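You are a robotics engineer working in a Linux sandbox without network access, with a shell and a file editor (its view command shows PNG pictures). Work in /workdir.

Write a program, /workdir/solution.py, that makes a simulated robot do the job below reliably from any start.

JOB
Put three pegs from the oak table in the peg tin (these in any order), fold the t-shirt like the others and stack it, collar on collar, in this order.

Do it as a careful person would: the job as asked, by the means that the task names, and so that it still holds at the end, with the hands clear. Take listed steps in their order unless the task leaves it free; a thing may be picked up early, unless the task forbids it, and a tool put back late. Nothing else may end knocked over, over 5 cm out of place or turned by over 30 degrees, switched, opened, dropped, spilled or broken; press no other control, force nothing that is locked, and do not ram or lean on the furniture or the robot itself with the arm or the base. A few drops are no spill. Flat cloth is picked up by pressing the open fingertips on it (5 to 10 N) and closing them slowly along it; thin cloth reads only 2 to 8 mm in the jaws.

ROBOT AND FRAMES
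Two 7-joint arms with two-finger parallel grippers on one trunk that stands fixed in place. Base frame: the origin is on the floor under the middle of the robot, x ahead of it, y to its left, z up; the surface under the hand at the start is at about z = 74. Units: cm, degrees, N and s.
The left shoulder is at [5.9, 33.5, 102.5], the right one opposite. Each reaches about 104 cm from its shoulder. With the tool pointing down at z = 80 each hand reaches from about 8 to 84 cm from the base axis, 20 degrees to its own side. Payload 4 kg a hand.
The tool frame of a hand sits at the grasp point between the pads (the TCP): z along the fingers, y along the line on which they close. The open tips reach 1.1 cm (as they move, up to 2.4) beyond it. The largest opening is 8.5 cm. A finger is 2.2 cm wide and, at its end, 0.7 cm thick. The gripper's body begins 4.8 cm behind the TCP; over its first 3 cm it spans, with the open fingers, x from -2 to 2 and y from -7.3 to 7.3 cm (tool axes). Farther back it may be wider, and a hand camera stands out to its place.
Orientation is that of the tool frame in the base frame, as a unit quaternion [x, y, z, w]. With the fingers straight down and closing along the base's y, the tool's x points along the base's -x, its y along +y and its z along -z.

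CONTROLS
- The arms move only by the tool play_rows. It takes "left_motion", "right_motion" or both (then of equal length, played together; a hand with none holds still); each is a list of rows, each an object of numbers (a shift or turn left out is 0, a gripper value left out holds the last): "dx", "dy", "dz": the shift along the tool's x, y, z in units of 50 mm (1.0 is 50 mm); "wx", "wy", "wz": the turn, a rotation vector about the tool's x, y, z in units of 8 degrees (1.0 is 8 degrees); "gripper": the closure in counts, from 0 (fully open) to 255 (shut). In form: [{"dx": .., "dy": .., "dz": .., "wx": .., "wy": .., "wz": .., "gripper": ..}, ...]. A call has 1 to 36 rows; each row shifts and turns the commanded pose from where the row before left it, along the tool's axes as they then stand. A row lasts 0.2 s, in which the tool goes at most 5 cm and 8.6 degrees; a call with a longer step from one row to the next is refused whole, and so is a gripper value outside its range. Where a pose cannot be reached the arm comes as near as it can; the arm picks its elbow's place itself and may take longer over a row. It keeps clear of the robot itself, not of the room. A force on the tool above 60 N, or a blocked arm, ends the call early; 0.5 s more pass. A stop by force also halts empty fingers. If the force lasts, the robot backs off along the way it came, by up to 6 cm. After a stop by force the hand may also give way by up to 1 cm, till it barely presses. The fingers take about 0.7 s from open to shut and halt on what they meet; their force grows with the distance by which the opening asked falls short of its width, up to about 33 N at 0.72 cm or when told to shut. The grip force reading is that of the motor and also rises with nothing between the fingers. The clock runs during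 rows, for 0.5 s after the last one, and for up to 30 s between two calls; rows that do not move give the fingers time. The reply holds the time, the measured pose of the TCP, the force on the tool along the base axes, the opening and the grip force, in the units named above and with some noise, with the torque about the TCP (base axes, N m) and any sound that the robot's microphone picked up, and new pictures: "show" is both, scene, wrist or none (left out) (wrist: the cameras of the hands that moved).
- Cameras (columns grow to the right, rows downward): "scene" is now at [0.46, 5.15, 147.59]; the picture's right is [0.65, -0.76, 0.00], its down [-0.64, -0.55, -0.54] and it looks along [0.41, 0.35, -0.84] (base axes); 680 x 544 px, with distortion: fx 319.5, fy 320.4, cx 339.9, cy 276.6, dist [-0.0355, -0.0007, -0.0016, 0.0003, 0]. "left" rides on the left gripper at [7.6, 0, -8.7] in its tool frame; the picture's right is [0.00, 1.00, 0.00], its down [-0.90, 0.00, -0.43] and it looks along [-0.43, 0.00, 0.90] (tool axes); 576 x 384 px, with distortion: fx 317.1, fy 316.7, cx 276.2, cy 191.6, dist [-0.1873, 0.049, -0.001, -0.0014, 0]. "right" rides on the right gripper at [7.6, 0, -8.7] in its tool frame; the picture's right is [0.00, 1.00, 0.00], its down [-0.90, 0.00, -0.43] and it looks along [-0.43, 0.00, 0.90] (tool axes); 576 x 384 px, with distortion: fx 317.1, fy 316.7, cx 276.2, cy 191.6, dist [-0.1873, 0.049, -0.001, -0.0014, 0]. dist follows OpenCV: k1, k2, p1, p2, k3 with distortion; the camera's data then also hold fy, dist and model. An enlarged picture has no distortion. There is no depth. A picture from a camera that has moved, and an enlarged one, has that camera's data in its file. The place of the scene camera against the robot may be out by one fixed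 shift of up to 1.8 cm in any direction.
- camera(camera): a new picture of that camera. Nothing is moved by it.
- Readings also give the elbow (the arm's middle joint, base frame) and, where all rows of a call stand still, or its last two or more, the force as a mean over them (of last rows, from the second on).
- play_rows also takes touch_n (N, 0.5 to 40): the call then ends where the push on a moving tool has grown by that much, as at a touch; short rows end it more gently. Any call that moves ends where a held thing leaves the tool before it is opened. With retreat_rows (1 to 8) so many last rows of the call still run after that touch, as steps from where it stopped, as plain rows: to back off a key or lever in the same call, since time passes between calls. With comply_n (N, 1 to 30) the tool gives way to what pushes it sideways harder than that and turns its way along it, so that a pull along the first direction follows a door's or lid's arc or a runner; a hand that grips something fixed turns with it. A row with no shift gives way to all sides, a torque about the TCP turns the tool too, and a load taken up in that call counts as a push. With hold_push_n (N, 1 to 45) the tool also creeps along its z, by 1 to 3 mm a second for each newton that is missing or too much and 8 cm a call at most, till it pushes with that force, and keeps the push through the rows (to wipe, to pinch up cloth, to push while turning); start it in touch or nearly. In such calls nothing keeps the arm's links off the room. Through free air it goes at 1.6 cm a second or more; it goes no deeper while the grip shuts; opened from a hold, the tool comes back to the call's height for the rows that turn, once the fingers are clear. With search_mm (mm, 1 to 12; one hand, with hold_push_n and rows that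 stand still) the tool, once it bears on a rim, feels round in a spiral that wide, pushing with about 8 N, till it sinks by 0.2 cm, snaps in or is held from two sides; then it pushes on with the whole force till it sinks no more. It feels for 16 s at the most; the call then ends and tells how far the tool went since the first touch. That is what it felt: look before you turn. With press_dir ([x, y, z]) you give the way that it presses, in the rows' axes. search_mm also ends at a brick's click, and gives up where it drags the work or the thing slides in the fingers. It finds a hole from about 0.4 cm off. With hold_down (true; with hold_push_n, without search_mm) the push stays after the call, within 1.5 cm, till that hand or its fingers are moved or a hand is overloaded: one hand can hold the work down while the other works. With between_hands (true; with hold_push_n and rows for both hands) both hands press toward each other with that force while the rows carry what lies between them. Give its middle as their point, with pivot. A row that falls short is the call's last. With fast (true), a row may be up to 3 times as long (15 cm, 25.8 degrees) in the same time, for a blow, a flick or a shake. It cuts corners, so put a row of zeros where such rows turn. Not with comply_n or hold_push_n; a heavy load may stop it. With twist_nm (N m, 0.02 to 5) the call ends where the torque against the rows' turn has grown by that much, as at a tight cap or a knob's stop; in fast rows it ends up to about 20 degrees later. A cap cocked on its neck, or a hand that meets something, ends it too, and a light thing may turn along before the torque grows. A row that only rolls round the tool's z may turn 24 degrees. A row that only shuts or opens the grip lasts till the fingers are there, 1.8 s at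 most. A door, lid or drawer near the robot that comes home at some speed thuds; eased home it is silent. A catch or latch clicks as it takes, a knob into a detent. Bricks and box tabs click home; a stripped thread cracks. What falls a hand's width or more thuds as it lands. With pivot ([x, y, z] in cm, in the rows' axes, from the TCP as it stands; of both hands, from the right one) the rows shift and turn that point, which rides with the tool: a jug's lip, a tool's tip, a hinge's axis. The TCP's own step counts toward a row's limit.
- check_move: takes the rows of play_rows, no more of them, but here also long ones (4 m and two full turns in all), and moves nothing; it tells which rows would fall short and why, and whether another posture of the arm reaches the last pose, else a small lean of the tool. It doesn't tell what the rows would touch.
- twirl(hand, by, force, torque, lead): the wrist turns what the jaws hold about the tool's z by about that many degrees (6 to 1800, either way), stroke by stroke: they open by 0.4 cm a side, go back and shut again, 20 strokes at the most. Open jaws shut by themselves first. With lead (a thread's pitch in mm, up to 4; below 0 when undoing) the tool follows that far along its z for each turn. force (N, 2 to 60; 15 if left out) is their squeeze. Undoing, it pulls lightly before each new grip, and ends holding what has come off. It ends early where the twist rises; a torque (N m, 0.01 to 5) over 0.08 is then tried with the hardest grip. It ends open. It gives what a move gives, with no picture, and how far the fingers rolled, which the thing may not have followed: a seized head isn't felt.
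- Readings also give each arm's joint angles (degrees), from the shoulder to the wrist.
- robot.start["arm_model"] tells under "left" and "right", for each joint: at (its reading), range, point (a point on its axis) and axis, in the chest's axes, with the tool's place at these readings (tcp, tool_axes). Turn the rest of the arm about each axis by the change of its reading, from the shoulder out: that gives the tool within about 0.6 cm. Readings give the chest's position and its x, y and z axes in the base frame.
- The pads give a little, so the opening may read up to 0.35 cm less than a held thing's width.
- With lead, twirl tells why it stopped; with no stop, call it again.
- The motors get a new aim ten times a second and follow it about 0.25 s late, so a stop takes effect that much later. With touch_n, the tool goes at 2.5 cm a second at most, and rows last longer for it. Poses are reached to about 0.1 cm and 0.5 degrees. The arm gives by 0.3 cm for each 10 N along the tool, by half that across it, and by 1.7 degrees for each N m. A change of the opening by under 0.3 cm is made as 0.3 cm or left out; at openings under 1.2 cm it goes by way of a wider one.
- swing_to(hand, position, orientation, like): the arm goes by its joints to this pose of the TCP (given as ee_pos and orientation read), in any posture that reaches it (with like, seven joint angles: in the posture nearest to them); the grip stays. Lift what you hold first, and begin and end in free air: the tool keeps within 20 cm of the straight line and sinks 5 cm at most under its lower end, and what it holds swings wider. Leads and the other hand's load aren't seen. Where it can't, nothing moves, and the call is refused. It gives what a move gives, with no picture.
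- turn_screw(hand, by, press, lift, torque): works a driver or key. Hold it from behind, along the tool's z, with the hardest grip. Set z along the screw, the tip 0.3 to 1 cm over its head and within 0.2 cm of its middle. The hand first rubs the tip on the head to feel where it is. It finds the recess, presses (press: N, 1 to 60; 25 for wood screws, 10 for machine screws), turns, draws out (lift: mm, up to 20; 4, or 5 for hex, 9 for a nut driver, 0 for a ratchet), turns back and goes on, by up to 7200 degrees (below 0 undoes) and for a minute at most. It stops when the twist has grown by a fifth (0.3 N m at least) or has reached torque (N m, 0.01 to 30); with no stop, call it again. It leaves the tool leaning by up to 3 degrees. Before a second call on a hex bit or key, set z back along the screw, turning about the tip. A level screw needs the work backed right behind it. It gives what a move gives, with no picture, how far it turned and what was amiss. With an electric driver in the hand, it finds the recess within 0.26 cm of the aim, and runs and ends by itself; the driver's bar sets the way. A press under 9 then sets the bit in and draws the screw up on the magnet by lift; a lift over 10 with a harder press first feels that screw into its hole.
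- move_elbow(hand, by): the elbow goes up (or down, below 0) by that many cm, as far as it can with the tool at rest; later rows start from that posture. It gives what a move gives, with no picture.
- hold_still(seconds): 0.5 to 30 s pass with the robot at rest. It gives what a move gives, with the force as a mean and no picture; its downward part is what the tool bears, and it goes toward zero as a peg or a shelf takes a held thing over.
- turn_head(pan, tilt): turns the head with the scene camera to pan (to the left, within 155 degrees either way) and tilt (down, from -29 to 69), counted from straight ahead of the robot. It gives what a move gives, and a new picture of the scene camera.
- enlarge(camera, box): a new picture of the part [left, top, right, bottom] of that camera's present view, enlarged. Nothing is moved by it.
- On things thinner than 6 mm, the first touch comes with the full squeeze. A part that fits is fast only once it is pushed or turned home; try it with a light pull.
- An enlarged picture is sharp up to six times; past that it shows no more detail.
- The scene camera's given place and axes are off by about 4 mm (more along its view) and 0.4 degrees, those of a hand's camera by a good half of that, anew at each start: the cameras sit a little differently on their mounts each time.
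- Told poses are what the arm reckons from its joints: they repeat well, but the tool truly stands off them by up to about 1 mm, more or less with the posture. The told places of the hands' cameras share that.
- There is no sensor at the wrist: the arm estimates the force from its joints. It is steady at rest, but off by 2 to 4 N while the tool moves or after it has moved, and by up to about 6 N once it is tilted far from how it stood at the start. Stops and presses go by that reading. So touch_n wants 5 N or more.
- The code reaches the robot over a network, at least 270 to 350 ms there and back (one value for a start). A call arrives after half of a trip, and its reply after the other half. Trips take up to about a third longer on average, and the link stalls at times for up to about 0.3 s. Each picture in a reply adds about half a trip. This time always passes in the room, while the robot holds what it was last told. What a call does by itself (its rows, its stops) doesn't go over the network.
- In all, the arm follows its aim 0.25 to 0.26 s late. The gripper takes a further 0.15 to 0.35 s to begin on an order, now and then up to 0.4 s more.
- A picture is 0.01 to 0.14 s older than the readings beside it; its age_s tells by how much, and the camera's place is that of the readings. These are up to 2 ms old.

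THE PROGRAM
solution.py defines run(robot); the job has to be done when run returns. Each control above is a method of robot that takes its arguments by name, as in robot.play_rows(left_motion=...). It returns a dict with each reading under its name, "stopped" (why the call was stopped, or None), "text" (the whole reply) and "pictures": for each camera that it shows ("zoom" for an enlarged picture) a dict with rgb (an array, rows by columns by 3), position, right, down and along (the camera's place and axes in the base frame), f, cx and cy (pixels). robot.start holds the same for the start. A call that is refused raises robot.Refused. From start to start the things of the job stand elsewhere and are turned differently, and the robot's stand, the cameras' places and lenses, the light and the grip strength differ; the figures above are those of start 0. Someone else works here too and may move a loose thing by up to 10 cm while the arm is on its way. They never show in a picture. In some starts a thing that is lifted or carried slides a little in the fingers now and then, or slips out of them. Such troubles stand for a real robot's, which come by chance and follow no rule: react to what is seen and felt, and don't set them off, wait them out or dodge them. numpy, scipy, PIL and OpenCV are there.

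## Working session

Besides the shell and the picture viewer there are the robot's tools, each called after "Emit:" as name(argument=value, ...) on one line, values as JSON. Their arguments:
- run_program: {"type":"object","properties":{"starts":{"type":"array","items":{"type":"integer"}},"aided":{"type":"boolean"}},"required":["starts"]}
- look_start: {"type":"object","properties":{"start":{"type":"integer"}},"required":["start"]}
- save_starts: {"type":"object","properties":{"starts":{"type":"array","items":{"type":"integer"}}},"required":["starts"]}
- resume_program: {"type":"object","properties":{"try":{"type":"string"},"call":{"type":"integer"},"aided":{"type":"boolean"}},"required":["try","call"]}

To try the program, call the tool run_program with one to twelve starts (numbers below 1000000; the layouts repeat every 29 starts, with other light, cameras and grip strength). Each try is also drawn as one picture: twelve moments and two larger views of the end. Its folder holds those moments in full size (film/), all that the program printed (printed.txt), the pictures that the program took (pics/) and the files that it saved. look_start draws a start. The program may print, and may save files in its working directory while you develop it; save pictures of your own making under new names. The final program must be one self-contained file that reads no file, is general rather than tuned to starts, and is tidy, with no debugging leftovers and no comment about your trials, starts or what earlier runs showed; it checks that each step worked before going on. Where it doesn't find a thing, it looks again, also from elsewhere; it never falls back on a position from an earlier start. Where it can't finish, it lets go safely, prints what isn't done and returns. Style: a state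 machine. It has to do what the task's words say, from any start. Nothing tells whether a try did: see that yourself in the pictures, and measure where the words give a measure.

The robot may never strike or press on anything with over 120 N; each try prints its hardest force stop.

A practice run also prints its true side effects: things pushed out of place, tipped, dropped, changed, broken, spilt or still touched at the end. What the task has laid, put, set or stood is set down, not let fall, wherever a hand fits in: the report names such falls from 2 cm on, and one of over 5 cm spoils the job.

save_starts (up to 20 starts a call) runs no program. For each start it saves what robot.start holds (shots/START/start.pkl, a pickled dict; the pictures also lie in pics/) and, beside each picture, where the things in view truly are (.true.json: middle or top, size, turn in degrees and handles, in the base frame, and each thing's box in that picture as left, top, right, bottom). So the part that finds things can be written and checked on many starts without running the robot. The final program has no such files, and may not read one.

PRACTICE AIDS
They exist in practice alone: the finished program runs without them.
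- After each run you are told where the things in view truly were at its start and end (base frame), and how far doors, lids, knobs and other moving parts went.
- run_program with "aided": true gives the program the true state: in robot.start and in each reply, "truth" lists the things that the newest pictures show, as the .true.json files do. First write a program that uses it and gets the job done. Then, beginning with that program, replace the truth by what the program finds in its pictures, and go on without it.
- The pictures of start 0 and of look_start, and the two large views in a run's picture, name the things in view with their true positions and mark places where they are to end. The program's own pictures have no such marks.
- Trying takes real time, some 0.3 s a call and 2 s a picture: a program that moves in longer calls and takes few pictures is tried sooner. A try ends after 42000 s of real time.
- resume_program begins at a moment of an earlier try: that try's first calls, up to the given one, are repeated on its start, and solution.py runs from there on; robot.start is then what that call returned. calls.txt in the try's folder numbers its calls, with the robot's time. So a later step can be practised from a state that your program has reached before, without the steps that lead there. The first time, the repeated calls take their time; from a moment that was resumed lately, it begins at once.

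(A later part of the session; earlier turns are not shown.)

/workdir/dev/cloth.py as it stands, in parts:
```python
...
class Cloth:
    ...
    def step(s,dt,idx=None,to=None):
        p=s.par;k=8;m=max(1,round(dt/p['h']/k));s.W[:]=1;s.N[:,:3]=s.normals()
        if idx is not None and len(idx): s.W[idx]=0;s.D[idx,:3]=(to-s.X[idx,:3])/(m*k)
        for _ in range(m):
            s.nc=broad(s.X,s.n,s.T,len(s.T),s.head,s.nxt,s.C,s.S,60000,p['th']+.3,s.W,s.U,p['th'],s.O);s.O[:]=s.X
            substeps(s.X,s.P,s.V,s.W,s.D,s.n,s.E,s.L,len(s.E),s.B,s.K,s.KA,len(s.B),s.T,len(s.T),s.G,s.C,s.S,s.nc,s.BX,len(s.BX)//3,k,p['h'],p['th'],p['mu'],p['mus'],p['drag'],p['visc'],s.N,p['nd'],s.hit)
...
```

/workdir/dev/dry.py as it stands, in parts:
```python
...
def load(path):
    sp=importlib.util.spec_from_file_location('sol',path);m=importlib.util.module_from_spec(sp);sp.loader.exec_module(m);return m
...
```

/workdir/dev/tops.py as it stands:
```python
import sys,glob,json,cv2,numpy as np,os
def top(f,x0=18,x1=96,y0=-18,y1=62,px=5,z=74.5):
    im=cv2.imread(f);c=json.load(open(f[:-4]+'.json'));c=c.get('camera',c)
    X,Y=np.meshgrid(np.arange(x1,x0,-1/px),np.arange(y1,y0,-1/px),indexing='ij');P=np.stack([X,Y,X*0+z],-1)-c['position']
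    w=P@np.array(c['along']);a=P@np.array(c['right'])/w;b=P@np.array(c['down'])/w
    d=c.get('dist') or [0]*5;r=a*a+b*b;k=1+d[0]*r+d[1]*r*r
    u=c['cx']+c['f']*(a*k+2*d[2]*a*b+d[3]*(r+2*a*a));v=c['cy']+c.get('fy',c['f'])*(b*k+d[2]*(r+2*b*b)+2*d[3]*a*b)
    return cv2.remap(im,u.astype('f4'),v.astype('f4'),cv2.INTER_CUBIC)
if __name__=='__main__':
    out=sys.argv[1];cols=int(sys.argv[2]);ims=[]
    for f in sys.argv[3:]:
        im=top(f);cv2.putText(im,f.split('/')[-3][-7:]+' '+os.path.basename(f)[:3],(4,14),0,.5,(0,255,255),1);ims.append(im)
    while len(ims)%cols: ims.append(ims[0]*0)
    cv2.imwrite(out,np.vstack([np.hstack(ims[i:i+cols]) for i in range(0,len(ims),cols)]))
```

```bash
cd /workdir && cat dev/cloth.py && sed -n 1,200p dev/fake.py
```

```text
"""Offline two-layer t-shirt model (XPBD) and a z-buffer."""
import numpy as np,cv2
from scipy.spatial import Delaunay
from jit import Kernel
@Kernel
def broad(X:'V',n:'i',T:'I',nt:'i',head:'I',nxt:'I',C:'I',S:'F',cap:'i',rad:'f',Wt:'F',U:'V',th:'f',O:'V'):
    for i in range(32768): head[i]=-1
    for i in range(n):
        p=X[i]*0.5
        k=(floor(p.x)&31)+(floor(p.y)&31)*32+(floor(p.z)&31)*1024
        nxt[i]=head[k];head[k]=i
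    m=0
    for t in range(nt):
        ia=T[t*3];ib=T[t*3+1];ic=T[t*3+2];a=X[ia];b=X[ib];c=X[ic]
        lo=(min(a,min(b,c))-rad)*0.5;hi=(max(a,max(b,c))+rad)*0.5
        e1=b-a;e2=c-a;nn=cross(e1,e2);A=sqrt(dot(nn,nn))+0.000001;nn=nn/A
        gv=cross(e2,nn)/A;gw=cross(nn,e1)/A;tol=-0.6*rad;fx=Wt[ia]+Wt[ib]+Wt[ic]
        x0=floor(lo.x);x1=min(floor(hi.x),x0+6)+1;y0=floor(lo.y);y1=min(floor(hi.y),y0+6)+1;z0=floor(lo.z);z1=min(floor(hi.z),z0+6)+1
        for z in range(z0,z1):
            for y in range(y0,y1):
                for x in range(x0,x1):
                    i=head[(x&31)+(y&31)*32+(z&31)*1024]
                    while i>=0:
                        d=X[i]-a;h=dot(d,nn)
                        if abs(h)<rad:
                            v=dot(d,gv);w=dot(d,gw)
                            if min(min(v,w),1.0-v-w)>tol and i!=ia and i!=ib and i!=ic and m<cap:
                                if Wt[i]>0.0 or fx>2.5:
                                    q=U[i]-(U[ia]+U[ib]+U[ic])*0.33333
                                    if dot(q,q)>3.0 or abs(q.z)>0.1:
                                        C[m*2]=i;C[m*2+1]=t
                                        d=O[i]-O[ia];g=dot(d,cross(O[ib]-O[ia],O[ic]-O[ia]))
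                                        if abs(h)>0.4*th: g=h
                                        S[m]=1.0
                                        if g<0.0: S[m]=-1.0
                                        m+=1
                        i=nxt[i]
    return m
@Kernel
def substeps(X:'V',P:'V',Vv:'V',Wt:'F',D:'V',n:'i',E:'I',L:'F',ne:'i',B:'I',K:'V',KA:'F',nb:'i',T:'I',nt:'i',G:'V',C:'I',S:'F',nc:'i',BX:'V',nbx:'i',ns:'i',h:'f',th:'f',mu:'f',mus:'f',drag:'f',visc:'f',N:'V',nd:'f',hit:'I'):
    gr=vec(0.0,0.0,-981.0)*h
    for s in range(ns):
        for i in range(n):
            x=X[i];P[i]=x
            if Wt[i]>0.0:
                v=Vv[i]*(1.0-drag*h)+gr;q=dot(v,N[i]);v=v-N[i]*q*min(0.5,h*nd*(abs(q)+20.0));X[i]=x+v*h
            else: X[i]=x+D[i]
        for e in range(nb):
            i0=B[e*4];i1=B[e*4+1];i2=B[e*4+2];i3=B[e*4+3];k=K[e]
            c=(X[i0]*k.x+X[i1]*k.y+X[i2]*k.z+X[i3]*k.w)*KA[e]
            X[i0]-=c*k.x*Wt[i0];X[i1]-=c*k.y*Wt[i1];X[i2]-=c*k.z*Wt[i2];X[i3]-=c*k.w*Wt[i3]
        for e in range(ne):
            i0=E[e*2];i1=E[e*2+1];w0=Wt[i0];w1=Wt[i1];a=X[i0];b=X[i1];d=b-a
            q=1.0-L[e]/sqrt(dot(d,d)+0.000001)
            q=max(q,q*0.02)
            c=(d*q+(d-P[i1]+P[i0])*visc)/(w0+w1+0.0001)
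            X[i0]=a+c*w0;X[i1]=b-c*w1
        if s&1==0:
            for t in range(nt):
                a=X[T[t*3]];e1=X[T[t*3+1]]-a;e2=X[T[t*3+2]]-a;nn=cross(e1,e2);A=1.0/(sqrt(dot(nn,nn))+0.000001);nn=nn*A
                G[t*3]=nn;G[t*3+1]=cross(e2,nn)*A;G[t*3+2]=cross(nn,e1)*A
        for j in range(nc):
            i=C[j*2];t=C[j*2+1]*3;ia=T[t];d=X[i]-X[ia];nn=G[t]*S[j];pen=th-dot(d,nn)
            if pen>0.0:
                bv=dot(d,G[t+1]);bw=dot(d,G[t+2]);bu=1.0-bv-bw
                if min(min(bv,bw),bu)>-0.06:
                    ib=T[t+1];ic=T[t+2];pen=min(pen,max(0.0005,0.012-0.0016*X[i].z))
                    r=X[i]-P[i]-(X[ia]-P[ia])*bu-(X[ib]-P[ib])*bv-(X[ic]-P[ic])*bw
                    r=r-nn*dot(r,nn);fr=mus*max(0.05,min(1.0,2.0-0.2*X[i].z))
                    c=(nn*pen-r*min(1.0,fr*pen/sqrt(dot(r,r)+0.000000000001)))/(Wt[i]+Wt[ia]*bu*bu+Wt[ib]*bv*bv+Wt[ic]*bw*bw+0.05)
                    X[i]+=c*Wt[i];X[ia]-=c*bu*Wt[ia];X[ib]-=c*bv*Wt[ib];X[ic]-=c*bw*Wt[ic]
        for i in range(n):
            x=X[i]
            if Wt[i]>0.0:
                for j in range(nbx):
                    d=x-BX[j*3];sz=BX[j*3+1];pz=sz.z-abs(d.z)
                    if pz>0.0:
                        ax=BX[j*3+2];lx=dot(d,ax);ay=vec(-ax.y,ax.x,0.0);ly=dot(d,ay);px=sz.x-abs(lx);py=sz.y-abs(ly)
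                        if px>0.0 and py>0.0:
                            hit[j]+=1;nn=vec(0.0,0.0,1.0);pen=pz
                            if j==0:
                                if px<pen: pen=px;nn=ax*(lx/abs(lx))
                                if py<pen: pen=py;nn=ay*(ly/abs(ly))
                                if d.z<0.0 and pen==pz: nn=-nn
                            else:
                                pen=sz.z-d.z
                                if px<pen: pen=px;nn=ax*(lx/abs(lx))
                                if py<pen: pen=py;nn=ay*(ly/abs(ly))
                            pen=min(pen,0.1);r=x-P[i];r=r-nn*dot(r,nn)
                            x=x+nn*pen-r*min(1.0,mu*pen/sqrt(dot(r,r)+0.000000000001))
                X[i]=x
            v=(x-P[i])/h;Vv[i]=v*min(1.0,250.0/sqrt(dot(v,v)+0.000001))
    return 0
@Kernel
def raster(Q:'V',A:'V',T:'I',nt:'i',Z:'F',O:'V',ID:'I',W:'i',H:'i',base:'i'):
    for t in range(nt):
        a=Q[T[t*3]];b=Q[T[t*3+1]];c=Q[T[t*3+2]];lo=min(a,min(b,c));hi=max(a,max(b,c))
        if lo.z<=0.0: continue
        e1=b-a;e2=c-a;ar=e1.x*e2.y-e1.y*e2.x
        if abs(ar)<0.000001: continue
        for y in range(max(0,floor(lo.y)),min(H,floor(hi.y)+2)):
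            for x in range(max(0,floor(lo.x)),min(W,floor(hi.x)+2)):
                dx=float(x)-a.x;dy=float(y)-a.y;v=(dx*e2.y-dy*e2.x)/ar;w=(e1.x*dy-e1.y*dx)/ar;u=1.0-v-w
                if min(u,min(v,w))>=-0.0001:
                    z=a.z*u+b.z*v+c.z*w;k=y*W+x
                    if z>Z[k]:
                        Z[k]=z;O[k]=A[T[t*3]]*u+A[T[t*3+1]]*v+A[T[t*3+2]]*w;ID[k]=base+t
    return 0
# right half of the outline, from the neck's middle to the hem's middle; 1 = the edge from this point on is sewn
HALF=[((0,-2),0),((7,0),1),((15.5,-3.5),1),((24.5,-10),0),((19.5,-18),1),((15.5,-16.5),1),((15.5,-46),0),((0,-46),0)]
PAR=dict(h=1/1600,th=.24,mu=.7,mus=.8,drag=1.5,visc=.05,bend=.0012,nd=.05,step=1.8)
def v4(a): return np.ascontiguousarray(np.pad(np.asarray(a,np.float32),((0,0),(0,4-np.shape(a)[1]))))
class Cloth:
    def __init__(s,half=None,**par):
        s.par=p=dict(PAR,**par);st=p['step'];half=half or HALF
        ring=half[:-1]+[((-half[i][0][0],half[i][0][1]),half[i-1][1]) for i in range(len(half)-1,0,-1)]
        s.poly=poly=np.array([r[0] for r in ring],np.float32);pts=[];sew=[];key=[]
        for i,(a,sw) in enumerate(ring):
            a=np.array(a,float);b=poly[(i+1)%len(ring)];n=max(1,round(np.linalg.norm(b-a)/st));key.append(len(pts))
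            for j in range(n): pts.append(a+(b-a)*j/n);sew.append(sw or (j==0 and ring[i-1][1]))
        for r,y in enumerate(np.arange(poly[:,1].min()+st*.866,0,st*.866)):
            for x in (np.arange(-30,31)+.5*(r%2))*st:
                if cv2.pointPolygonTest(poly,(float(x),float(y)),True)>.55*st: pts.append((x,y));sew.append(0)
        pts=np.array(pts,float);sew=np.array(sew,bool);T=Delaunay(pts).simplices
        e1,e2=pts[T[:,1]]-pts[T[:,0]],pts[T[:,2]]-pts[T[:,0]];ar=e1[:,0]*e2[:,1]-e1[:,1]*e2[:,0]
        T=T[(np.abs(ar)>.05)&np.array([cv2.pointPolygonTest(poly,tuple(map(float,c)),False)>0 for c in pts[T].mean(1)])]
        n=len(pts);back=np.arange(n);back[~sew]=n+np.arange((~sew).sum())
        s.uv=np.vstack([pts,pts[~sew]]);s.side=np.r_[np.where(sew,0,1),-np.ones((~sew).sum())];s.n=len(s.uv)
        s.nf=len(T);s.T=np.ascontiguousarray(np.vstack([T,back[T][:,::-1]]),np.int32)
        i3=int(np.argmax(poly[:,0]));ih=len(half)-2
        s.keys=[key[len(ring)-ih],key[ih],key[len(ring)-i3],key[i3],key[0]]
        s.keys[0],s.keys[1]=s.keys[1],s.keys[0];s.keys[2],s.keys[3]=s.keys[2],s.keys[3]
        ed={}
        for t,tri in enumerate(s.T):
            for j in range(3): ed.setdefault(tuple(sorted((tri[j],tri[(j+1)%3]))),[]).append((tri[(j+2)%3],t<s.nf))
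        rs=np.random.RandomState(0);E=np.array(list(ed),np.int32);s.E=np.ascontiguousarray(E[rs.permutation(len(E))]);s.L=np.linalg.norm(s.uv[s.E[:,0]]-s.uv[s.E[:,1]],axis=1).astype('f')
        B=[];K=[]
        for (a,b),o in ed.items():
            for f in (True,False):
                q=[v for v,ff in o if ff==f]
                if len(q)==2:
                    ids=[a,b]+q;k=np.linalg.svd(np.vstack([s.uv[ids].T,np.ones(4)]))[2][-1];B.append(ids);K.append(k)
        o=rs.permutation(len(B));s.B=np.ascontiguousarray(np.array(B,np.int32)[o]);s.K=np.ascontiguousarray(np.array(K,'f')[o]);s.KA=np.full(len(B),p['bend']/(1+p['bend']),'f')
        s.U=v4(np.c_[s.uv,s.side*.2]);s.X=v4(np.c_[s.uv,.1+p['th']*(s.side+1)/2]);s.P=s.X.copy();s.O=s.X.copy();s.V=s.X*0;s.D=s.X*0;s.N=s.X*0;s.W=np.ones(s.n,'f')
        s.head=np.zeros(32768,np.int32);s.nxt=np.zeros(s.n,np.int32);s.C=np.zeros(120000,np.int32);s.S=np.zeros(60000,'f');s.G=np.zeros((len(s.T)*3,4),'f');s.hit=np.zeros(8,np.int32)
        s.boxes([((0,0,-1.5),(200,200,1.5),0)])
    def boxes(s,L): s.BX=v4([v for c,z,a in L for v in (c,np.add(z,.1),(np.cos(a),np.sin(a),0))])
    def normals(s):
        X=s.X[:,:3];f=np.cross(X[s.T[:,1]]-X[s.T[:,0]],X[s.T[:,2]]-X[s.T[:,0]]);f[s.nf:]*=-1
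        N=np.stack([np.bincount(s.T.ravel(),np.repeat(f[:,k],3),s.n) for k in range(3)],1);return N/(np.linalg.norm(N,axis=1)[:,None]+1e-9)
    def step(s,dt,idx=None,to=None):
        p=s.par;k=8;m=max(1,round(dt/p['h']/k));s.W[:]=1;s.N[:,:3]=s.normals()
        if idx is not None and len(idx): s.W[idx]=0;s.D[idx,:3]=(to-s.X[idx,:3])/(m*k)
        for _ in range(m):
            s.nc=broad(s.X,s.n,s.T,len(s.T),s.head,s.nxt,s.C,s.S,60000,p['th']+.3,s.W,s.U,p['th'],s.O);s.O[:]=s.X
            substeps(s.X,s.P,s.V,s.W,s.D,s.n,s.E,s.L,len(s.E),s.B,s.K,s.KA,len(s.B),s.T,len(s.T),s.G,s.C,s.S,s.nc,s.BX,len(s.BX)//3,k,p['h'],p['th'],p['mu'],p['mus'],p['drag'],p['visc'],s.N,p['nd'],s.hit)
def view(c,mode='top',sc=4,W=300,H=300,org=(0,0,0)):
    X=c.X[:,:3]-org;N=c.normals()
    Q=np.c_[W/2+X[:,0]*sc,H/2-X[:,1]*sc,200+X[:,2]] if mode=='top' else np.c_[W/2+X[:,0]*sc,H-10-X[:,2]*sc,200-X[:,1]]
    sh=.45+.55*np.abs(N@([.3,.3,.9] if mode=='top' else [.3,-.8,.5]))
    Z=np.zeros(W*H,'f');O=np.zeros((W*H,4),'f');ID=np.full(W*H,-1,np.int32);raster(v4(Q),v4(np.c_[c.uv,sh]),c.T,len(c.T),Z,O,ID,W,H,0)
    col=np.where((ID<c.nf)[:,None],np.where(((O[:,1]<-15)&(O[:,1]>-26)&(O[:,1]%3<1.2))[:,None],(200,90,70),(255,255,255)),(215,240,240))*O[:,2:3]
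    return np.where((ID>=0)[:,None],col,(60,110,170)).reshape(H,W,3).astype(np.uint8)
"""Offline stand-in for the robot, with the cloth model."""
import sys,os,pickle,json,glob,numpy as np,cv2
sys.path.insert(0,'/workdir/dev')
from scipy.spatial.transform import Rotation as Rot
import cloth as CL
from lay import things
HANDS=('left','right')
def rotv(v): return cv2.Rodrigues(np.asarray(v,float))[0]
def logm(R): return cv2.Rodrigues(R)[0].ravel()
class Kin:
    def __init__(s,m):
        P=np.array(m['point']+[m['tcp']],float)+[0,0,102.48];A=np.array(m['axis'],float);A/=np.linalg.norm(A,axis=1)[:,None];T=np.array(m['tool_axes']).T
        for j in range(7):
            R=rotv(A[j]*np.radians(-m['at'][j]));P[j+1:]=(P[j+1:]-P[j])@R.T+P[j];A[j+1:]=A[j+1:]@R.T;T=R@T
        s.P,s.A,s.T=P,A,Rot.from_matrix(T).as_matrix();s.lim=np.array(m['range'],float);s.q=np.array(m['at'],float);s.upd()
    def fk(s,q):
        P=s.P.copy();A=s.A.copy();T=s.T
        for j in range(7):
            R=rotv(A[j]*np.radians(q[j]));P[j+1:]=(P[j+1:]-P[j])@R.T+P[j];A[j+1:]=A[j+1:]@R.T;T=R@T
        return P,A,T
    def upd(s): s.pts,_,s.R=s.fk(s.q);s.p=s.pts[7]
    def ik(s,p,R,q):
        for it in range(40):
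            P,A,T=s.fk(q);e=np.r_[p-P[7],30*logm(R@T.T)]
            if np.linalg.norm(e)<.02: break
            J=np.vstack([np.cross(A,P[7]-P[:7]).T,30*A.T]);w=np.ones(7)
            for k in range(2):
                dq=np.degrees(w*(J.T@np.linalg.solve((J*w)@J.T+.5*np.eye(6),e)));bad=(q+dq>s.lim[:,1]-2)|(q+dq<s.lim[:,0]+2)
                if not bad.any(): break
                w[bad]=.001
            q=np.clip(q+dq*min(1,15/(np.abs(dq).max()+1e-9)),s.lim[:,0]+2,s.lim[:,1]-2)
        return q,np.linalg.norm(e)
    def balls(s,w):
        P=s.pts;L=[]
        for a,b,r in((P[1],P[3],5),(P[3],P[5],4.6),(P[5],s.p-s.R[:,2]*10,4.5)): L+=[(*(a+(b-a)*t),r) for t in np.linspace(0,1,9)]
        for y in(-1,1): L+=[(*(s.p+s.R@[0,y*(w*.33+2.6),-4]),2),(*(s.p+s.R@[0,y*(w*.5+.5),0]),1.1),(*(s.p+s.R@[0,y*2,-8]),3)]
        return np.array(L+[(*(s.p+s.R@[7.6,0,-10.5]),2.8)])
TABLES={0:(21,77),1:(28,31),2:(22,28),3:(29,73),4:(27,52),5:(21,77),6:(33,68),7:(21.5,50),8:(32,51),9:(22,37),10:(31,70),11:(31,51),12:(23,46),13:(21,51.5),14:(20,52.5),15:(26,51),16:(23.5,48),17:(26.5,51),18:(23,59),19:(21.5,48),20:(22.5,53),21:(21.5,52.5),22:(34,57),23:(36,72),24:(22,54),25:(22,43),26:(21,77),27:(26,60),28:(33,62)}
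HIDDEN={10:dict(pile=((73,-14),-95)),18:dict(tin=((74.8,41.7),35)),23:dict(pile=((68,-14),-93),tin=((52.5,17),100)),27:dict(pile=((66,-17),-68),tin=((41,-11),110))}
def ext(w): return np.interp(w,[0,4.5,6.5,8.5],[2.4,2.2,1.8,1.1])
def make_ball(c,rs):
    idx=np.where(np.linalg.norm(c.uv-[rs.uniform(-10,10),rs.uniform(-38,-22)],axis=1)<1.6)[0];c.X[:,2]=.1+c.par['th']*(1-c.side)/2;c.X[:,0]*=-1
    for d,T in(((0,0,46),1.6),((0,0,0),.8),((rs.randn(),rs.randn(),-34),1.6)):
        for i in range(int(T/.05)): c.step(.05,idx,c.X[idx,:3]+np.array(d)/int(T/.05))
    for i in range(24): c.step(.05)
class Fake:
    class Refused(Exception): pass
    def __init__(s,start,seed=0,state=None,**par):
        s.rs=rs=np.random.RandomState(start*1000+seed);L=start%29;s.base=pickle.load(open(f'/workdir/shots/{L}/start.pkl','rb'))
        cwd=os.getcwd();os.chdir('/workdir');T=things(L);os.chdir(cwd);g=lambda n:[t for t in T if t['name']==n];hid=HIDDEN.get(L,{})
        s.arm={h:Kin(s.base['arm_model'][h]) for h in HANDS};s.w={h:8.5 for h in HANDS};s.aim=dict(s.w);s.held={h:None for h in HANDS};s.peg={h:None for h in HANDS};s.F={h:np.zeros(3) for h in HANDS}
        s.pile=hid.get('pile') or (g('folded white t-shirt')[0]['centre'][:2],g('folded white t-shirt')[0]['yaw'])
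        s.tin=hid.get('tin') or (g('peg tin')[0]['centre'][:2],g('peg tin')[0]['yaw'])
        s.pegs=[dict(p=np.array(t['centre'],float),R=rotv([0,0,np.radians(t['yaw'])])) for t in g('peg')]
        x,y=TABLES[L];s.table=(x,x+72,y-100,y);s.head=list(s.base['head pan, tilt'])
        s.c=c=CL.Cloth(**par);sh=g('white t-shirt')[0]
        if state is None:
            B=np.load('/workdir/dev/balls.npy');c.X[:]=B[(start+seed*7)%len(B)];m=c.X[:,:2].mean(0);d=c.X[c.keys[3],:2]-m;e=np.array(sh['own_corners'][3][:2])-sh['centre'][:2];a=np.arctan2(e[1],e[0])-np.arctan2(d[1],d[0])
            c.X[:,:2]=(c.X[:,:2]-m)@rotv([0,0,a])[:2,:2].T+sh['centre'][:2]
        else: state(s)
        c.V[:]=0;c.O[:]=c.X;s.setboxes();s.t=0;s.active=0;s.awake=0;s.notes=[];s.film=[];s.sm={h:(s.arm[h].p.copy(),s.arm[h].R.copy()) for h in HANDS};s.lastfilm=-9;s.cam=None;s.calls=0
        s.start=dict(s.base);s.start.update(s.reply())
    def setboxes(s):
        t=s.table;s.boxes=[(((t[0]+t[1])/2,(t[2]+t[3])/2,-1.5),(36,50,1.5),0),((*s.pile[0],2.05),(10.75,12.2,2.05),np.radians(s.pile[1])),((*s.tin[0],2.25),(7.5,5,2.25),np.radians(s.tin[1])),((-10,0,-1.5),(22,50,1.5),0)]
        s.c.boxes(s.boxes)
    def note(s,x):
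        if not s.notes or s.notes[-1][1][:14]!=x[:14]: s.notes.append((round(s.t,1),x))
    def X(s): return s.c.X[:,:3]+[0,0,74]
    def truth(s):
        X=s.X();r=lambda a:np.round(a,1).astype(float).round(1).tolist()
        return [dict(name='white t-shirt',centre=r(X.mean(0)),own_corners=r(X[s.c.keys[:4]]),neck=r(X[s.c.keys[4]]),lies_open=0,top_z=r(X[:,2].max())),dict(name='dolly tin',top=[*s.tin[0],74.4],yaw=s.tin[1]),dict(name='peg tin',centre=[*s.tin[0],76.2],yaw=s.tin[1]),
          dict(name='folded white t-shirt',centre=[*s.pile[0],77.1],yaw=s.pile[1])]+[dict(name='peg',centre=r(p['p']),yaw=float(np.degrees(np.arctan2(p['R'][1,0],p['R'][0,0])))) for p in s.pegs]
    def reply(s,stopped=None,text='',cams=()):
        r=dict(stopped=stopped,text=text,t=round(s.t,1),truth=s.truth(),pictures={k:s.picture(k) for k in cams});r['head pan, tilt']=list(s.head);s.calls+=1
        for h,a in s.arm.items():
            o=s.w[h]
            r.update({h+'_ee_pos':a.p.round(2).tolist(),h+'_orientation':Rot.from_matrix(a.R).as_quat().round(3).tolist(),h+'_contact_force':(s.F[h]+s.rs.randn(3)*.7).round(1).tolist(),h+'_opening':round(o,2),h+'_joint angles':a.q.round(1).tolist(),h+'_elbow':a.pts[3].tolist()})
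        return r
    def picture(s,k,box=None): return s.cam.shoot(s,k,box) if s.cam else {}
    def floor(s,p):
        z=-1e3
        for j,(c,sz,a) in enumerate(s.boxes[:3]):
            l=(p[:2]-c[:2])@rotv([0,0,a])[:2,:2]
            if (np.abs(l)<sz[:2]).all(): z=max(z,74.4 if j==2 and (np.abs(l)<np.array(sz[:2])-.3).all() else 74+c[2]+sz[2])
        return z
    def contact(s,h):
        """Depth of the deepest fingertip corner under what bears it."""
        a=s.arm[h];w=s.w[h];pen=-9
        if a.p[2]>84: return pen
        for y in(-1,1):
            for x in(-.8,.8):
                for o in(0.,.7):
                    p=a.p+a.R@[x,y*(w/2+o),ext(w)];z=s.floor(p)
                    if s.held[h] is None and x>0 and o==0: lay=min(.9,.06*(np.linalg.norm(s.c.X[:,:2]-p[:2],axis=1)<1.4).sum())
                    elif s.held[h] is not None: lay=.1
                    elif x<0 and o==0: lay=0
                    pen=max(pen,z+lay-p[2])
        if s.peg[h] is not None:
            q=s.peg[h][0]
            for e in(-4.8,4.8): p=q['p']+q['R'][:,0]*e;pen=max(pen,s.floor(p)+.8-p[2])
        return pen
    def fingers(s,h,dt):
        a=s.arm[h];c=s.c;w0=s.w[h];aim=s.aim[h];tip=a.p+a.R[:,2]*ext(w0)
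        if aim<w0-.01:
            if s.peg[h] is None and s.held[h] is None and aim<1.5:
                for q in s.pegs:
                    l=(q['p']-a.p)@a.R
                    if abs(l[0])<4.5 and abs(l[1])<w0/2 and -1<l[2]<2.4 and abs(q['R'][:,0]@a.R[:,1])<.5:
                        l[1]=0;x=a.R.T@q['R'][:,0];x[1]=0;x/=np.linalg.norm(x);s.peg[h]=(q,l,np.column_stack([x,[0,1,0],np.cross(x,[0,1,0])]))
            if s.held[h] is None and s.peg[h] is None and w0>2:
                l=(s.X()-tip)@a.R;near=(np.abs(l[:,1])<w0/2+.1)&(np.abs(l[:,0])<1.3)&(l[:,2]>-3.5)&(l[:,2]<(1.6 if s.contact(h)>-.3 else .2))
                if near.sum()>=1 and (np.abs(l[near,1]).max()>w0/2-1.6):
                    i=np.where(near)[0];l0=l[i];l1=l0.copy();l1[:,1]*=.12;l1[:,2]=np.minimum(l0[:,2],0)*.5-.25-np.maximum(w0/2-np.abs(l0[:,1])-.3,0)*.9
                    s.held[h]=dict(i=i,l0=l0,l1=l1,w0=w0,min=min(.9,.15+.03*len(i)));s.awake=1.2
            lo=1.6 if s.peg[h] is not None else s.held[h]['min'] if s.held[h] else 0
            s.w[h]=max(aim,lo,w0-12*dt)
        elif aim>w0+.01:
            s.w[h]=min(aim,w0+12*dt)
            if s.held[h] and s.w[h]>1.3: s.held[h]=None
            if s.peg[h] is not None and s.w[h]>1.8:
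                q=s.peg[h][0];z=s.floor(q['p'])+.8
                if q['p'][2]-z>1.5: s.note(f'peg fell {q["p"][2]-z:.1f}')
                q['p'][2]=z;q['R']=rotv([0,0,np.arctan2(q['R'][1,0],q['R'][0,0])]);s.peg[h]=None
        if s.peg[h] is not None: q,l,R=s.peg[h];q['p']=a.p+a.R@l;q['R']=a.R@R
    def tick(s,dt):
        for _ in range(max(1,round(dt/.05))):
            s.t+=.05;idx=[];to=[]
            for h,a in s.arm.items():
                s.fingers(h,.05);p,R=s.sm[h];p=p+(a.p-p)*.33;R=R@rotv(logm(R.T@a.R)*.33);s.sm[h]=(p,R);H=s.held[h]
                if H:
                    f=np.clip((H['w0']-s.w[h])/(H['w0']-H['min']),0,1);idx.append(H['i']);to.append(p+(H['l0']+(H['l1']-H['l0'])*f+[0,0,ext(s.w[h])])@R.T-[0,0,74]);s.awake=1.2
            if s.awake>0:
                s.awake-=.05;s.active+=.05
                s.c.step(.05,*((np.concatenate(idx),np.vstack(to)) if idx else ()))
                if s.awake<=0: s.c.V[:]=0
                if s.c.hit[2]>200: s.note('cloth on tin')
                s.c.hit[:]=0
                if s.active-s.lastfilm>=s.filmdt or s.awake<=0: s.lastfilm=s.active;s.snap()
    filmdt=1e9
    def snap(s):
        im=CL.view(s.c,org=(55,(s.table[2]+s.table[3])/2,0),sc=2.6,W=220,H=280);yc=(s.table[2]+s.table[3])/2
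        px=lambda p:(int(110+(p[0]-55)*2.6),int(140-(p[1]-yc)*2.6))
        for c,sz,a in s.boxes[:3]: cv2.polylines(im,[np.array([px(c[:2]+rotv([0,0,a])[:2,:2]@(np.array(k)*sz[:2])) for k in((1,1),(1,-1),(-1,-1),(-1,1))])],True,(0,0,0))
        for k,i in enumerate(s.c.keys): cv2.putText(im,'1234n'[k],px(s.c.X[i]),0,.4,(0,0,255),1)
        for h,a in s.arm.items(): cv2.circle(im,px(a.p),3,(0,200,0),-1)
        im=np.ascontiguousarray(np.rot90(im));cv2.putText(im,f'{s.t:.0f}',(2,12),0,.4,(0,255,255));s.film.append(im)
    def forces(s):
        for h in HANDS: s.F[h]=np.array([0,0,max(0,s.contact(h))*33.])
        if all(s.held.values()):
            i,j=[s.held[h]['i'] for h in HANDS];c=s.c;over=np.linalg.norm(c.X[i,None,:3]-c.X[j,:3],axis=2)-np.linalg.norm(c.uv[i,None]-c.uv[j],axis=2)
            f=max(0,over.max()+.5)*2.5;u=s.arm['right'].p-s.arm['left'].p;u/=np.linalg.norm(u);s.F['left']+=u*f;s.F['right']-=u*f
            if f>14: s.note(f'overstretch {f:.0f}')
    def clash(s):
        A,B=[s.arm[h].balls(s.w[h]) for h in HANDS];gap=(np.linalg.norm(A[:,None,:3]-B[:,:3],axis=2)-A[:,3:]-B[:,3]).min()
        for b in np.vstack([A[18:],B[18:]]):
            if b[2]<86 and b[3]>1.5:
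                for j,(c,sz,a) in enumerate(s.boxes[:3]):
                    l=np.abs((b[:3]-c-[0,0,74])@rotv([0,0,a]))-sz
                    if np.linalg.norm(np.maximum(l,0))<b[3]: s.note(f'body hits box{j}')
        return gap
    def play_rows(s,left_motion=None,right_motion=None,show=None,touch_n=None,fast=False,hold_push_n=None,press_dir=None):
        M={h:m for h,m in zip(HANDS,(left_motion,right_motion)) if m};n=len(next(iter(M.values())));k=3 if fast else 1
        if n>36 or any(len(m)!=n for m in M.values()): raise s.Refused('rows')
        D={h:np.array([[r.get(x,0) for x in('dx','dy','dz','wx','wy','wz')] for r in m])*[5,5,5,8,8,8] for h,m in M.items()}
        for d in D.values():
            if np.linalg.norm(d[:,:3],axis=1).max()>5*k or np.linalg.norm(d[:,3:],axis=1).max()>8.6*k: raise s.Refused(f'step too long {np.linalg.norm(d[:,:3],axis=1).max()} {np.linalg.norm(d[:,3:],axis=1).max()}')
        s.tick(.2);cmd={h:(s.arm[h].p.copy(),s.arm[h].R.copy()) for h in M};s.forces();F0={h:s.F[h].copy() for h in M};stop=None;text=''
        for i in range(n):
            m=2 if not touch_n else max(2,int(np.ceil(max(np.linalg.norm(d[i,:3]) for d in D.values())/.25)))
            for h in M:
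                if 'gripper' in M[h][i]:
                    if not 0<=M[h][i]['gripper']<=255: raise s.Refused('gripper')
                    s.aim[h]=8.5*(1-M[h][i]['gripper']/255)
            if all(not d[i].any() for d in D.values()) and any('gripper' in M[h][i] for h in M): m=7
            for j in range(1,m+1):
                for h in M:
                    p,R=cmd[h];a=s.arm[h]
                    if hold_push_n: p[2]-=np.clip((hold_push_n/33-s.contact(h))*.6,-.16,.16)
                    a.q,e=a.ik(p+R@D[h][i,:3]*j/m,R@rotv(np.radians(D[h][i,3:])*j/m),a.q);a.upd()
                    if e>.5: text=f'{h} hand out of reach row {i} q={a.q.round()} p={a.p.round()}'
                if s.clash()<1: text='hand out of reach: would meet the other arm'
                s.tick(.1);s.forces()
                if touch_n and any(np.linalg.norm(s.F[h]-F0[h])>touch_n for h in M): stop='touch'
                if any(np.linalg.norm(s.F[h])>60 for h in M): stop='force';s.note('FORCE STOP')
                if stop: break
            if text: s.note(text)
            if stop or text: break
            cmd={h:(p+R@D[h][i,:3],R@rotv(np.radians(D[h][i,3:]))) for h,(p,R) in cmd.items()}
        s.tick(.8);s.forces()
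        return s.reply(stop,text,{'both':['scene',*M],'scene':['scene'],'wrist':list(M)}.get(show,()))
    def swing_to(s,hand,position,orientation,like=None):
        a=s.arm[hand];q,e=a.ik(np.array(position),Rot.from_quat(orientation).as_matrix(),np.array(like,float))
        if e>.3: raise s.Refused('swing')
        a.q=q;a.upd();s.sm[hand]=(a.p.copy(),a.R.copy());s.tick(1.5);s.t+=6;return s.reply()
    def turn_head(s,pan,tilt): s.head=[pan,tilt];s.tick(1.5);return s.reply(cams=['scene'])
    def hold_still(s,seconds): s.tick(seconds+.4);return s.reply()
    def camera(s,camera): s.tick(.5);return s.reply(cams=[camera])
    def enlarge(s,camera,box): s.tick(.5);r=s.reply();r['pictures']={'zoom':s.picture(camera,box)};return r
def sheet(ims,cols):
    ims=list(ims)+[ims[0]*0]*(-len(ims)%cols);return np.vstack([np.hstack(ims[i:i+cols]) for i in range(0,len(ims),cols)])
```

```bash
cd /workdir && cat > dev/grid.py <<'E'
import sys;sys.path.insert(0,'dev')
from tops import *
def crop(f,o,ang,px=11,z=74.4):
    im=cv2.imread(f);c=json.load(open(f[:-4]+'.json'))
    v=np.array([np.cos(np.radians(ang)),np.sin(np.radians(ang))]);u=np.array([v[1],-v[0]])
    B,A=np.meshgrid(np.arange(53,-3,-1/px),np.arange(-30,30,1/px),indexing='ij');Q=np.array(o)+A[...,None]*u+B[...,None]*v;P=np.dstack([Q,A*0+z])-c['position']
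    w=P@np.array(c['along']);a=P@np.array(c['right'])/w;b=P@np.array(c['down'])/w
    d=c.get('dist') or [0]*5;r=a*a+b*b;k=1+d[0]*r+d[1]*r*r
    im=cv2.remap(im,(c['cx']+c['f']*a*k).astype('f4'),(c['cy']+c.get('fy',c['f'])*b*k).astype('f4'),cv2.INTER_CUBIC)
    for a in range(-30,31,5):
        for b in range(0,51,5): cv2.circle(im,(int((a+30)*px),int((53-b)*px)),1 if a%10 or b%10 else 2,(0,0,255),-1)
    return im
R='runs/008_start'
L=[crop(R+'17/pics/120_zoom.png',(82.6,22),184),crop(R+'7/pics/107_zoom.png',(84,18.6),178),crop(R+'7/pics/094_zoom.png',(41,19.6),0),crop(R+'16/pics/091_zoom.png',(60,-2),96)]
cv2.imwrite('tmp/a.png',np.vstack([np.hstack(L[:2]),np.hstack(L[2:])]))
E
python dev/grid.py
```

```text
(no output)
```

View /workdir/tmp/a.png

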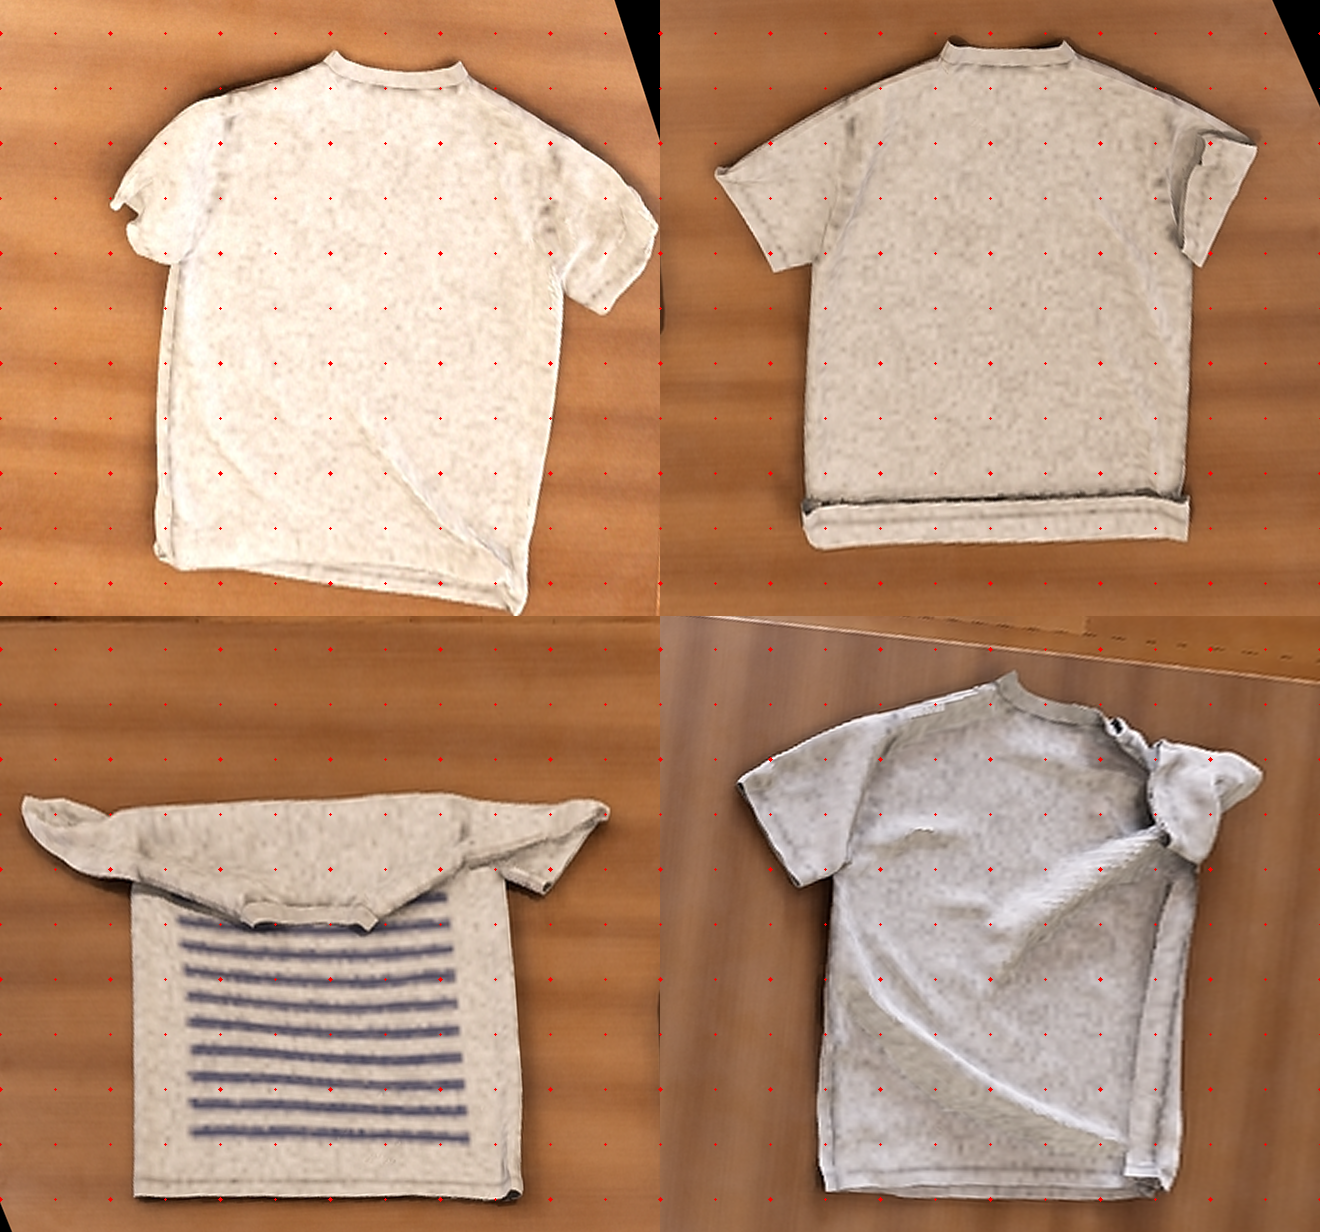

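```bash
cd /workdir && export OMP_NUM_THREADS=1 OPENBLAS_NUM_THREADS=1 && python - <<'E'
import re
s=open('dev/cloth.py').read()
s=s.replace("HALF=[((0,-2),0),((7,0),1),((15.5,-3.5),1),((24.5,-10),0),((19.5,-18),1),((15.5,-16.5),1),((15.5,-46),0),((0,-46),0)]","HALF=[((0,-2),0),((5.5,0),1),((6.8,-1.9),1),((15.5,-5.8),1),((26.5,-12),0),((21.3,-21),1),((17.3,-20.2),1),((17.4,-49.5),0),((0,-49.5),0)]")
s=s.replace("((O[:,1]<-15)&(O[:,1]>-26)&(O[:,1]%3<1.2))","((O[:,1]<-18.5)&(O[:,1]>-44.4)&(abs(O[:,0])<12.5)&((O[:,1]+44.3)%2.44<1.))")
open('dev/cloth.py','w').write(s)
E
cat > dev/cal.py <<'E'
import sys,time;sys.path.insert(0,'dev')
import cloth as CL,numpy as np,cv2
ims=[]
for step,bend in((1.8,.0012),(1.8,.0005),(1.4,.0012),(1.4,.003),(1.4,.0005)):
  for fl in(4.5,12):
    c=CL.Cloth(step=step,bend=bend);b=c.uv[:,1]+49.5;r=.9+.12*-c.side;L=np.pi*.9
    s=fl+L/2-b;th=np.clip(s/.9,0,np.pi);y0=fl+L/2-49.5
    c.X[:,1]=np.where(s<0,c.uv[:,1],y0-r*np.sin(th)+np.maximum(s-L,0));c.X[:,2]=.22+.9-r*np.cos(th);c.O[:]=c.X
    t=time.time()
    for i in range(40): c.step(.05)
    k=c.keys[0];print(step,bend,fl,c.n,'top',c.X[:,2].max().round(2),'corner',c.X[k,:3].round(1),'flap',(c.X[k,1]-c.X[:,1].min()).round(1),round(time.time()-t,1))
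E
python dev/cal.py
```

```text
1.8 0.0012 4.5 1292 top 1.64 corner [ 17.2 -40.6   0.7] flap 4.2 1.1
1.8 0.0012 12 1292 top 1.41 corner [ 17.3 -24.8   0.6] flap 12.3 1.2
1.8 0.0005 4.5 1292 top 1.65 corner [ 17.2 -40.5   0.6] flap 4.3 1.1
1.8 0.0005 12 1292 top 1.56 corner [ 17.4 -25.    0.5] flap 12.1 1.3
1.4 0.0012 4.5 2098 top 1.19 corner [ 17.2 -40.2   0.4] flap 4.5 1.9
1.4 0.0012 12 2098 top 1.18 corner [ 17.2 -25.5   0.4] flap 11.9 2.1
1.4 0.003 4.5 2098 top 1.1 corner [ 17.3 -40.2   0.6] flap 4.5 1.9
1.4 0.003 12 2098 top 1.1 corner [ 17.3 -25.4   0.4] flap 11.9 2.2
1.4 0.0005 4.5 2098 top 1.19 corner [ 17.2 -40.3   0.4] flap 4.4 2.0
1.4 0.0005 12 2098 top 1.22 corner [ 17.3 -25.6   0.3] flap 11.8 2.2
```

```bash
cd /workdir && export OMP_NUM_THREADS=1 OPENBLAS_NUM_THREADS=1 && sed -i 's/for step,bend in.*/for step,bend in((1.8,.003),(1.8,.006),(1.8,.012),(1.8,.025),(1.4,.012),(1.4,.025),(1.4,.05)):/' dev/cal.py && python dev/cal.py; grep -h "SHIRT" runs/008_start*/log.txt | awk '{for(i=1;i<=NF;i++) if($i=="top") printf "%s:%s ",$2,$(i+1)} END{print ""}'
```

```text
1.8 0.003 4.5 1292 top 1.55 corner [ 17.2 -40.4   0.9] flap 4.4 1.1
1.8 0.003 12 1292 top 1.15 corner [ 17.2 -24.5   0.6] flap 12.5 1.3
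1.8 0.006 4.5 1292 top 0.35 corner [ 17.3 -49.4   0.1] flap 0.0 1.0
1.8 0.006 12 1292 top 1.04 corner [ 17.2 -24.4   0.7] flap 12.5 1.3
1.8 0.012 4.5 1292 top 0.36 corner [ 17.3 -49.5   0.1] flap 0.0 1.0
1.8 0.012 12 1292 top 0.97 corner [ 17.1 -24.4   0.7] flap 12.3 1.2
1.8 0.025 4.5 1292 top 0.37 corner [ 17.3 -49.4   0.2] flap 0.1 1.0
1.8 0.025 12 1292 top 0.98 corner [ 17.2 -24.5   0.7] flap 11.9 1.3
1.4 0.012 4.5 2098 top 1.0 corner [ 17.  -41.    0.7] flap 4.4 1.9
1.4 0.012 12 2098 top 0.98 corner [ 17.2 -25.3   0.6] flap 11.8 2.2
1.4 0.025 4.5 2098 top 0.37 corner [ 17.2 -49.5   0.2] flap 0.1 1.8
1.4 0.025 12 2098 top 0.99 corner [ 17.3 -25.5   0.7] flap 11.4 2.2
1.4 0.05 4.5 2098 top 0.38 corner [ 17.1 -49.4   0.2] flap 0.1 1.8
1.4 0.05 12 2098 top 0.99 corner [ 17.3 -25.7   0.7] flap 10.8 2.1
start:85.3 A:77.8 taut:116.5 B43:78.3 taut:116.6 B14:77.7 taut:124.7 D:77.7 E:77.7 E:76.8 F2:77.4 F2:77.7 G:79.4 start:85.3 A:78.2 taut:119.4 B42:77.8 taut:116.6 B14:77.4 taut:125.2 D:77.5 E:77.0 E:76.9 F2:76.9 F2:78.6 miss:78.6 miss:78.6 end:78.6 start:85.3 A:80.1 taut:119.3 B43:78.1 taut:116.9 B14:78.2 taut:124.2 D:76.9 E:76.7 E:76.7 F:77.5 F:78.0 F:78.2 F:78.1 G:79.6 start:85.3 A:80.8 taut:116.7 B42:76.4 taut:116.1 B34:76.6 taut:123.7 D:76.6 E:76.5 F:77.6 F:77.8 F:77.8 F:78.6 miss:78.6 miss:78.6 end:78.6 start:85.3 A:78.3 taut:115.9 B43:8.3 end:8.3 start:85.3 A:79.9 taut:116.7 B42:77.3 taut:116.3 B34:76.6 taut:124.3 D:76.2 E:76.8 E:76.4 F:77.9 F:78.1 F:78.1 F:78.1 G:79.9 
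```

```bash
cd /workdir && export OMP_NUM_THREADS=1 OPENBLAS_NUM_THREADS=1 && python - <<'E'
s=open('dev/cloth.py').read()
s=s.replace("nd:'f',hit:'I'):","nd:'f',hit:'I',cs:'f',cz:'f'):").replace("q=max(q,q*0.02)","q=max(q,q*cs)").replace("max(0.0005,0.012-0.0016*X[i].z)","max(cz,0.012-0.0016*X[i].z)")
s=s.replace("p['nd'],s.hit)","p['nd'],s.hit,p['cs'],p['cz'])").replace("nd=.05,step=1.8)","nd=.05,step=1.8,cs=.02,cz=.0005)")
open('dev/cloth.py','w').write(s)
s=open('dev/cal.py').read()
import re
s=re.sub(r'for step,bend in.*','for step,bend,cs in((1.8,.0012,.2),(1.8,.003,.2),(1.8,.006,.2),(1.4,.003,.2),(1.4,.006,.2),(1.4,.012,.2),(1.4,.006,.6),(1.4,.012,.6)):',s).replace('bend=bend)','bend=bend,cs=cs)').replace('print(step,bend,','print(step,bend,cs,')
open('dev/cal.py','w').write(s)
E
python dev/cal.py
```

```text
1.8 0.0012 0.2 4.5 1292 top 2.22 corner [ 16.4 -40.7   2.2] flap 5.6 1.1
1.8 0.0012 0.2 12 1292 top 1.48 corner [ 17.3 -24.6   0.5] flap 12.4 1.1
1.8 0.003 0.2 4.5 1292 top 4.27 corner [ 15.2 -42.1   4.3] flap 4.3 1.1
1.8 0.003 0.2 12 1292 top 1.51 corner [ 17.4 -24.6   0.5] flap 12.4 1.1
1.8 0.006 0.2 4.5 1292 top 0.35 corner [ 17.4 -49.5   0.2] flap 0.1 1.0
1.8 0.006 0.2 12 1292 top 1.5 corner [ 17.4 -24.6   0.6] flap 12.4 1.1
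1.4 0.003 0.2 4.5 2098 top 2.23 corner [ 17.  -41.1   1.6] flap 4.7 1.9
1.4 0.003 0.2 12 2098 top 1.64 corner [ 17.  -25.2   1.3] flap 12.2 2.2
1.4 0.006 0.2 4.5 2098 top 2.71 corner [ 16.5 -40.4   2.7] flap 5.5 1.8
1.4 0.006 0.2 12 2098 top 1.51 corner [ 17.2 -25.5   1.1] flap 11.9 2.1
1.4 0.012 0.2 4.5 2098 top 0.35 corner [ 17.4 -49.5   0.2] flap 0.0 1.7
1.4 0.012 0.2 12 2098 top 2.0 corner [ 17.2 -25.6   0.9] flap 11.8 2.0
1.4 0.006 0.6 4.5 2098 top 2.56 corner [ 16.6 -40.2   2.5] flap 5.6 1.8
1.4 0.006 0.6 12 2098 top 1.94 corner [ 16.9 -25.2   1.6] flap 12.3 2.2
1.4 0.012 0.6 4.5 2098 top 0.36 corner [ 17.4 -49.5   0.2] flap 0.0 1.7
1.4 0.012 0.6 12 2098 top 2.33 corner [ 17.1 -26.    1.8] flap 11.4 2.1
```

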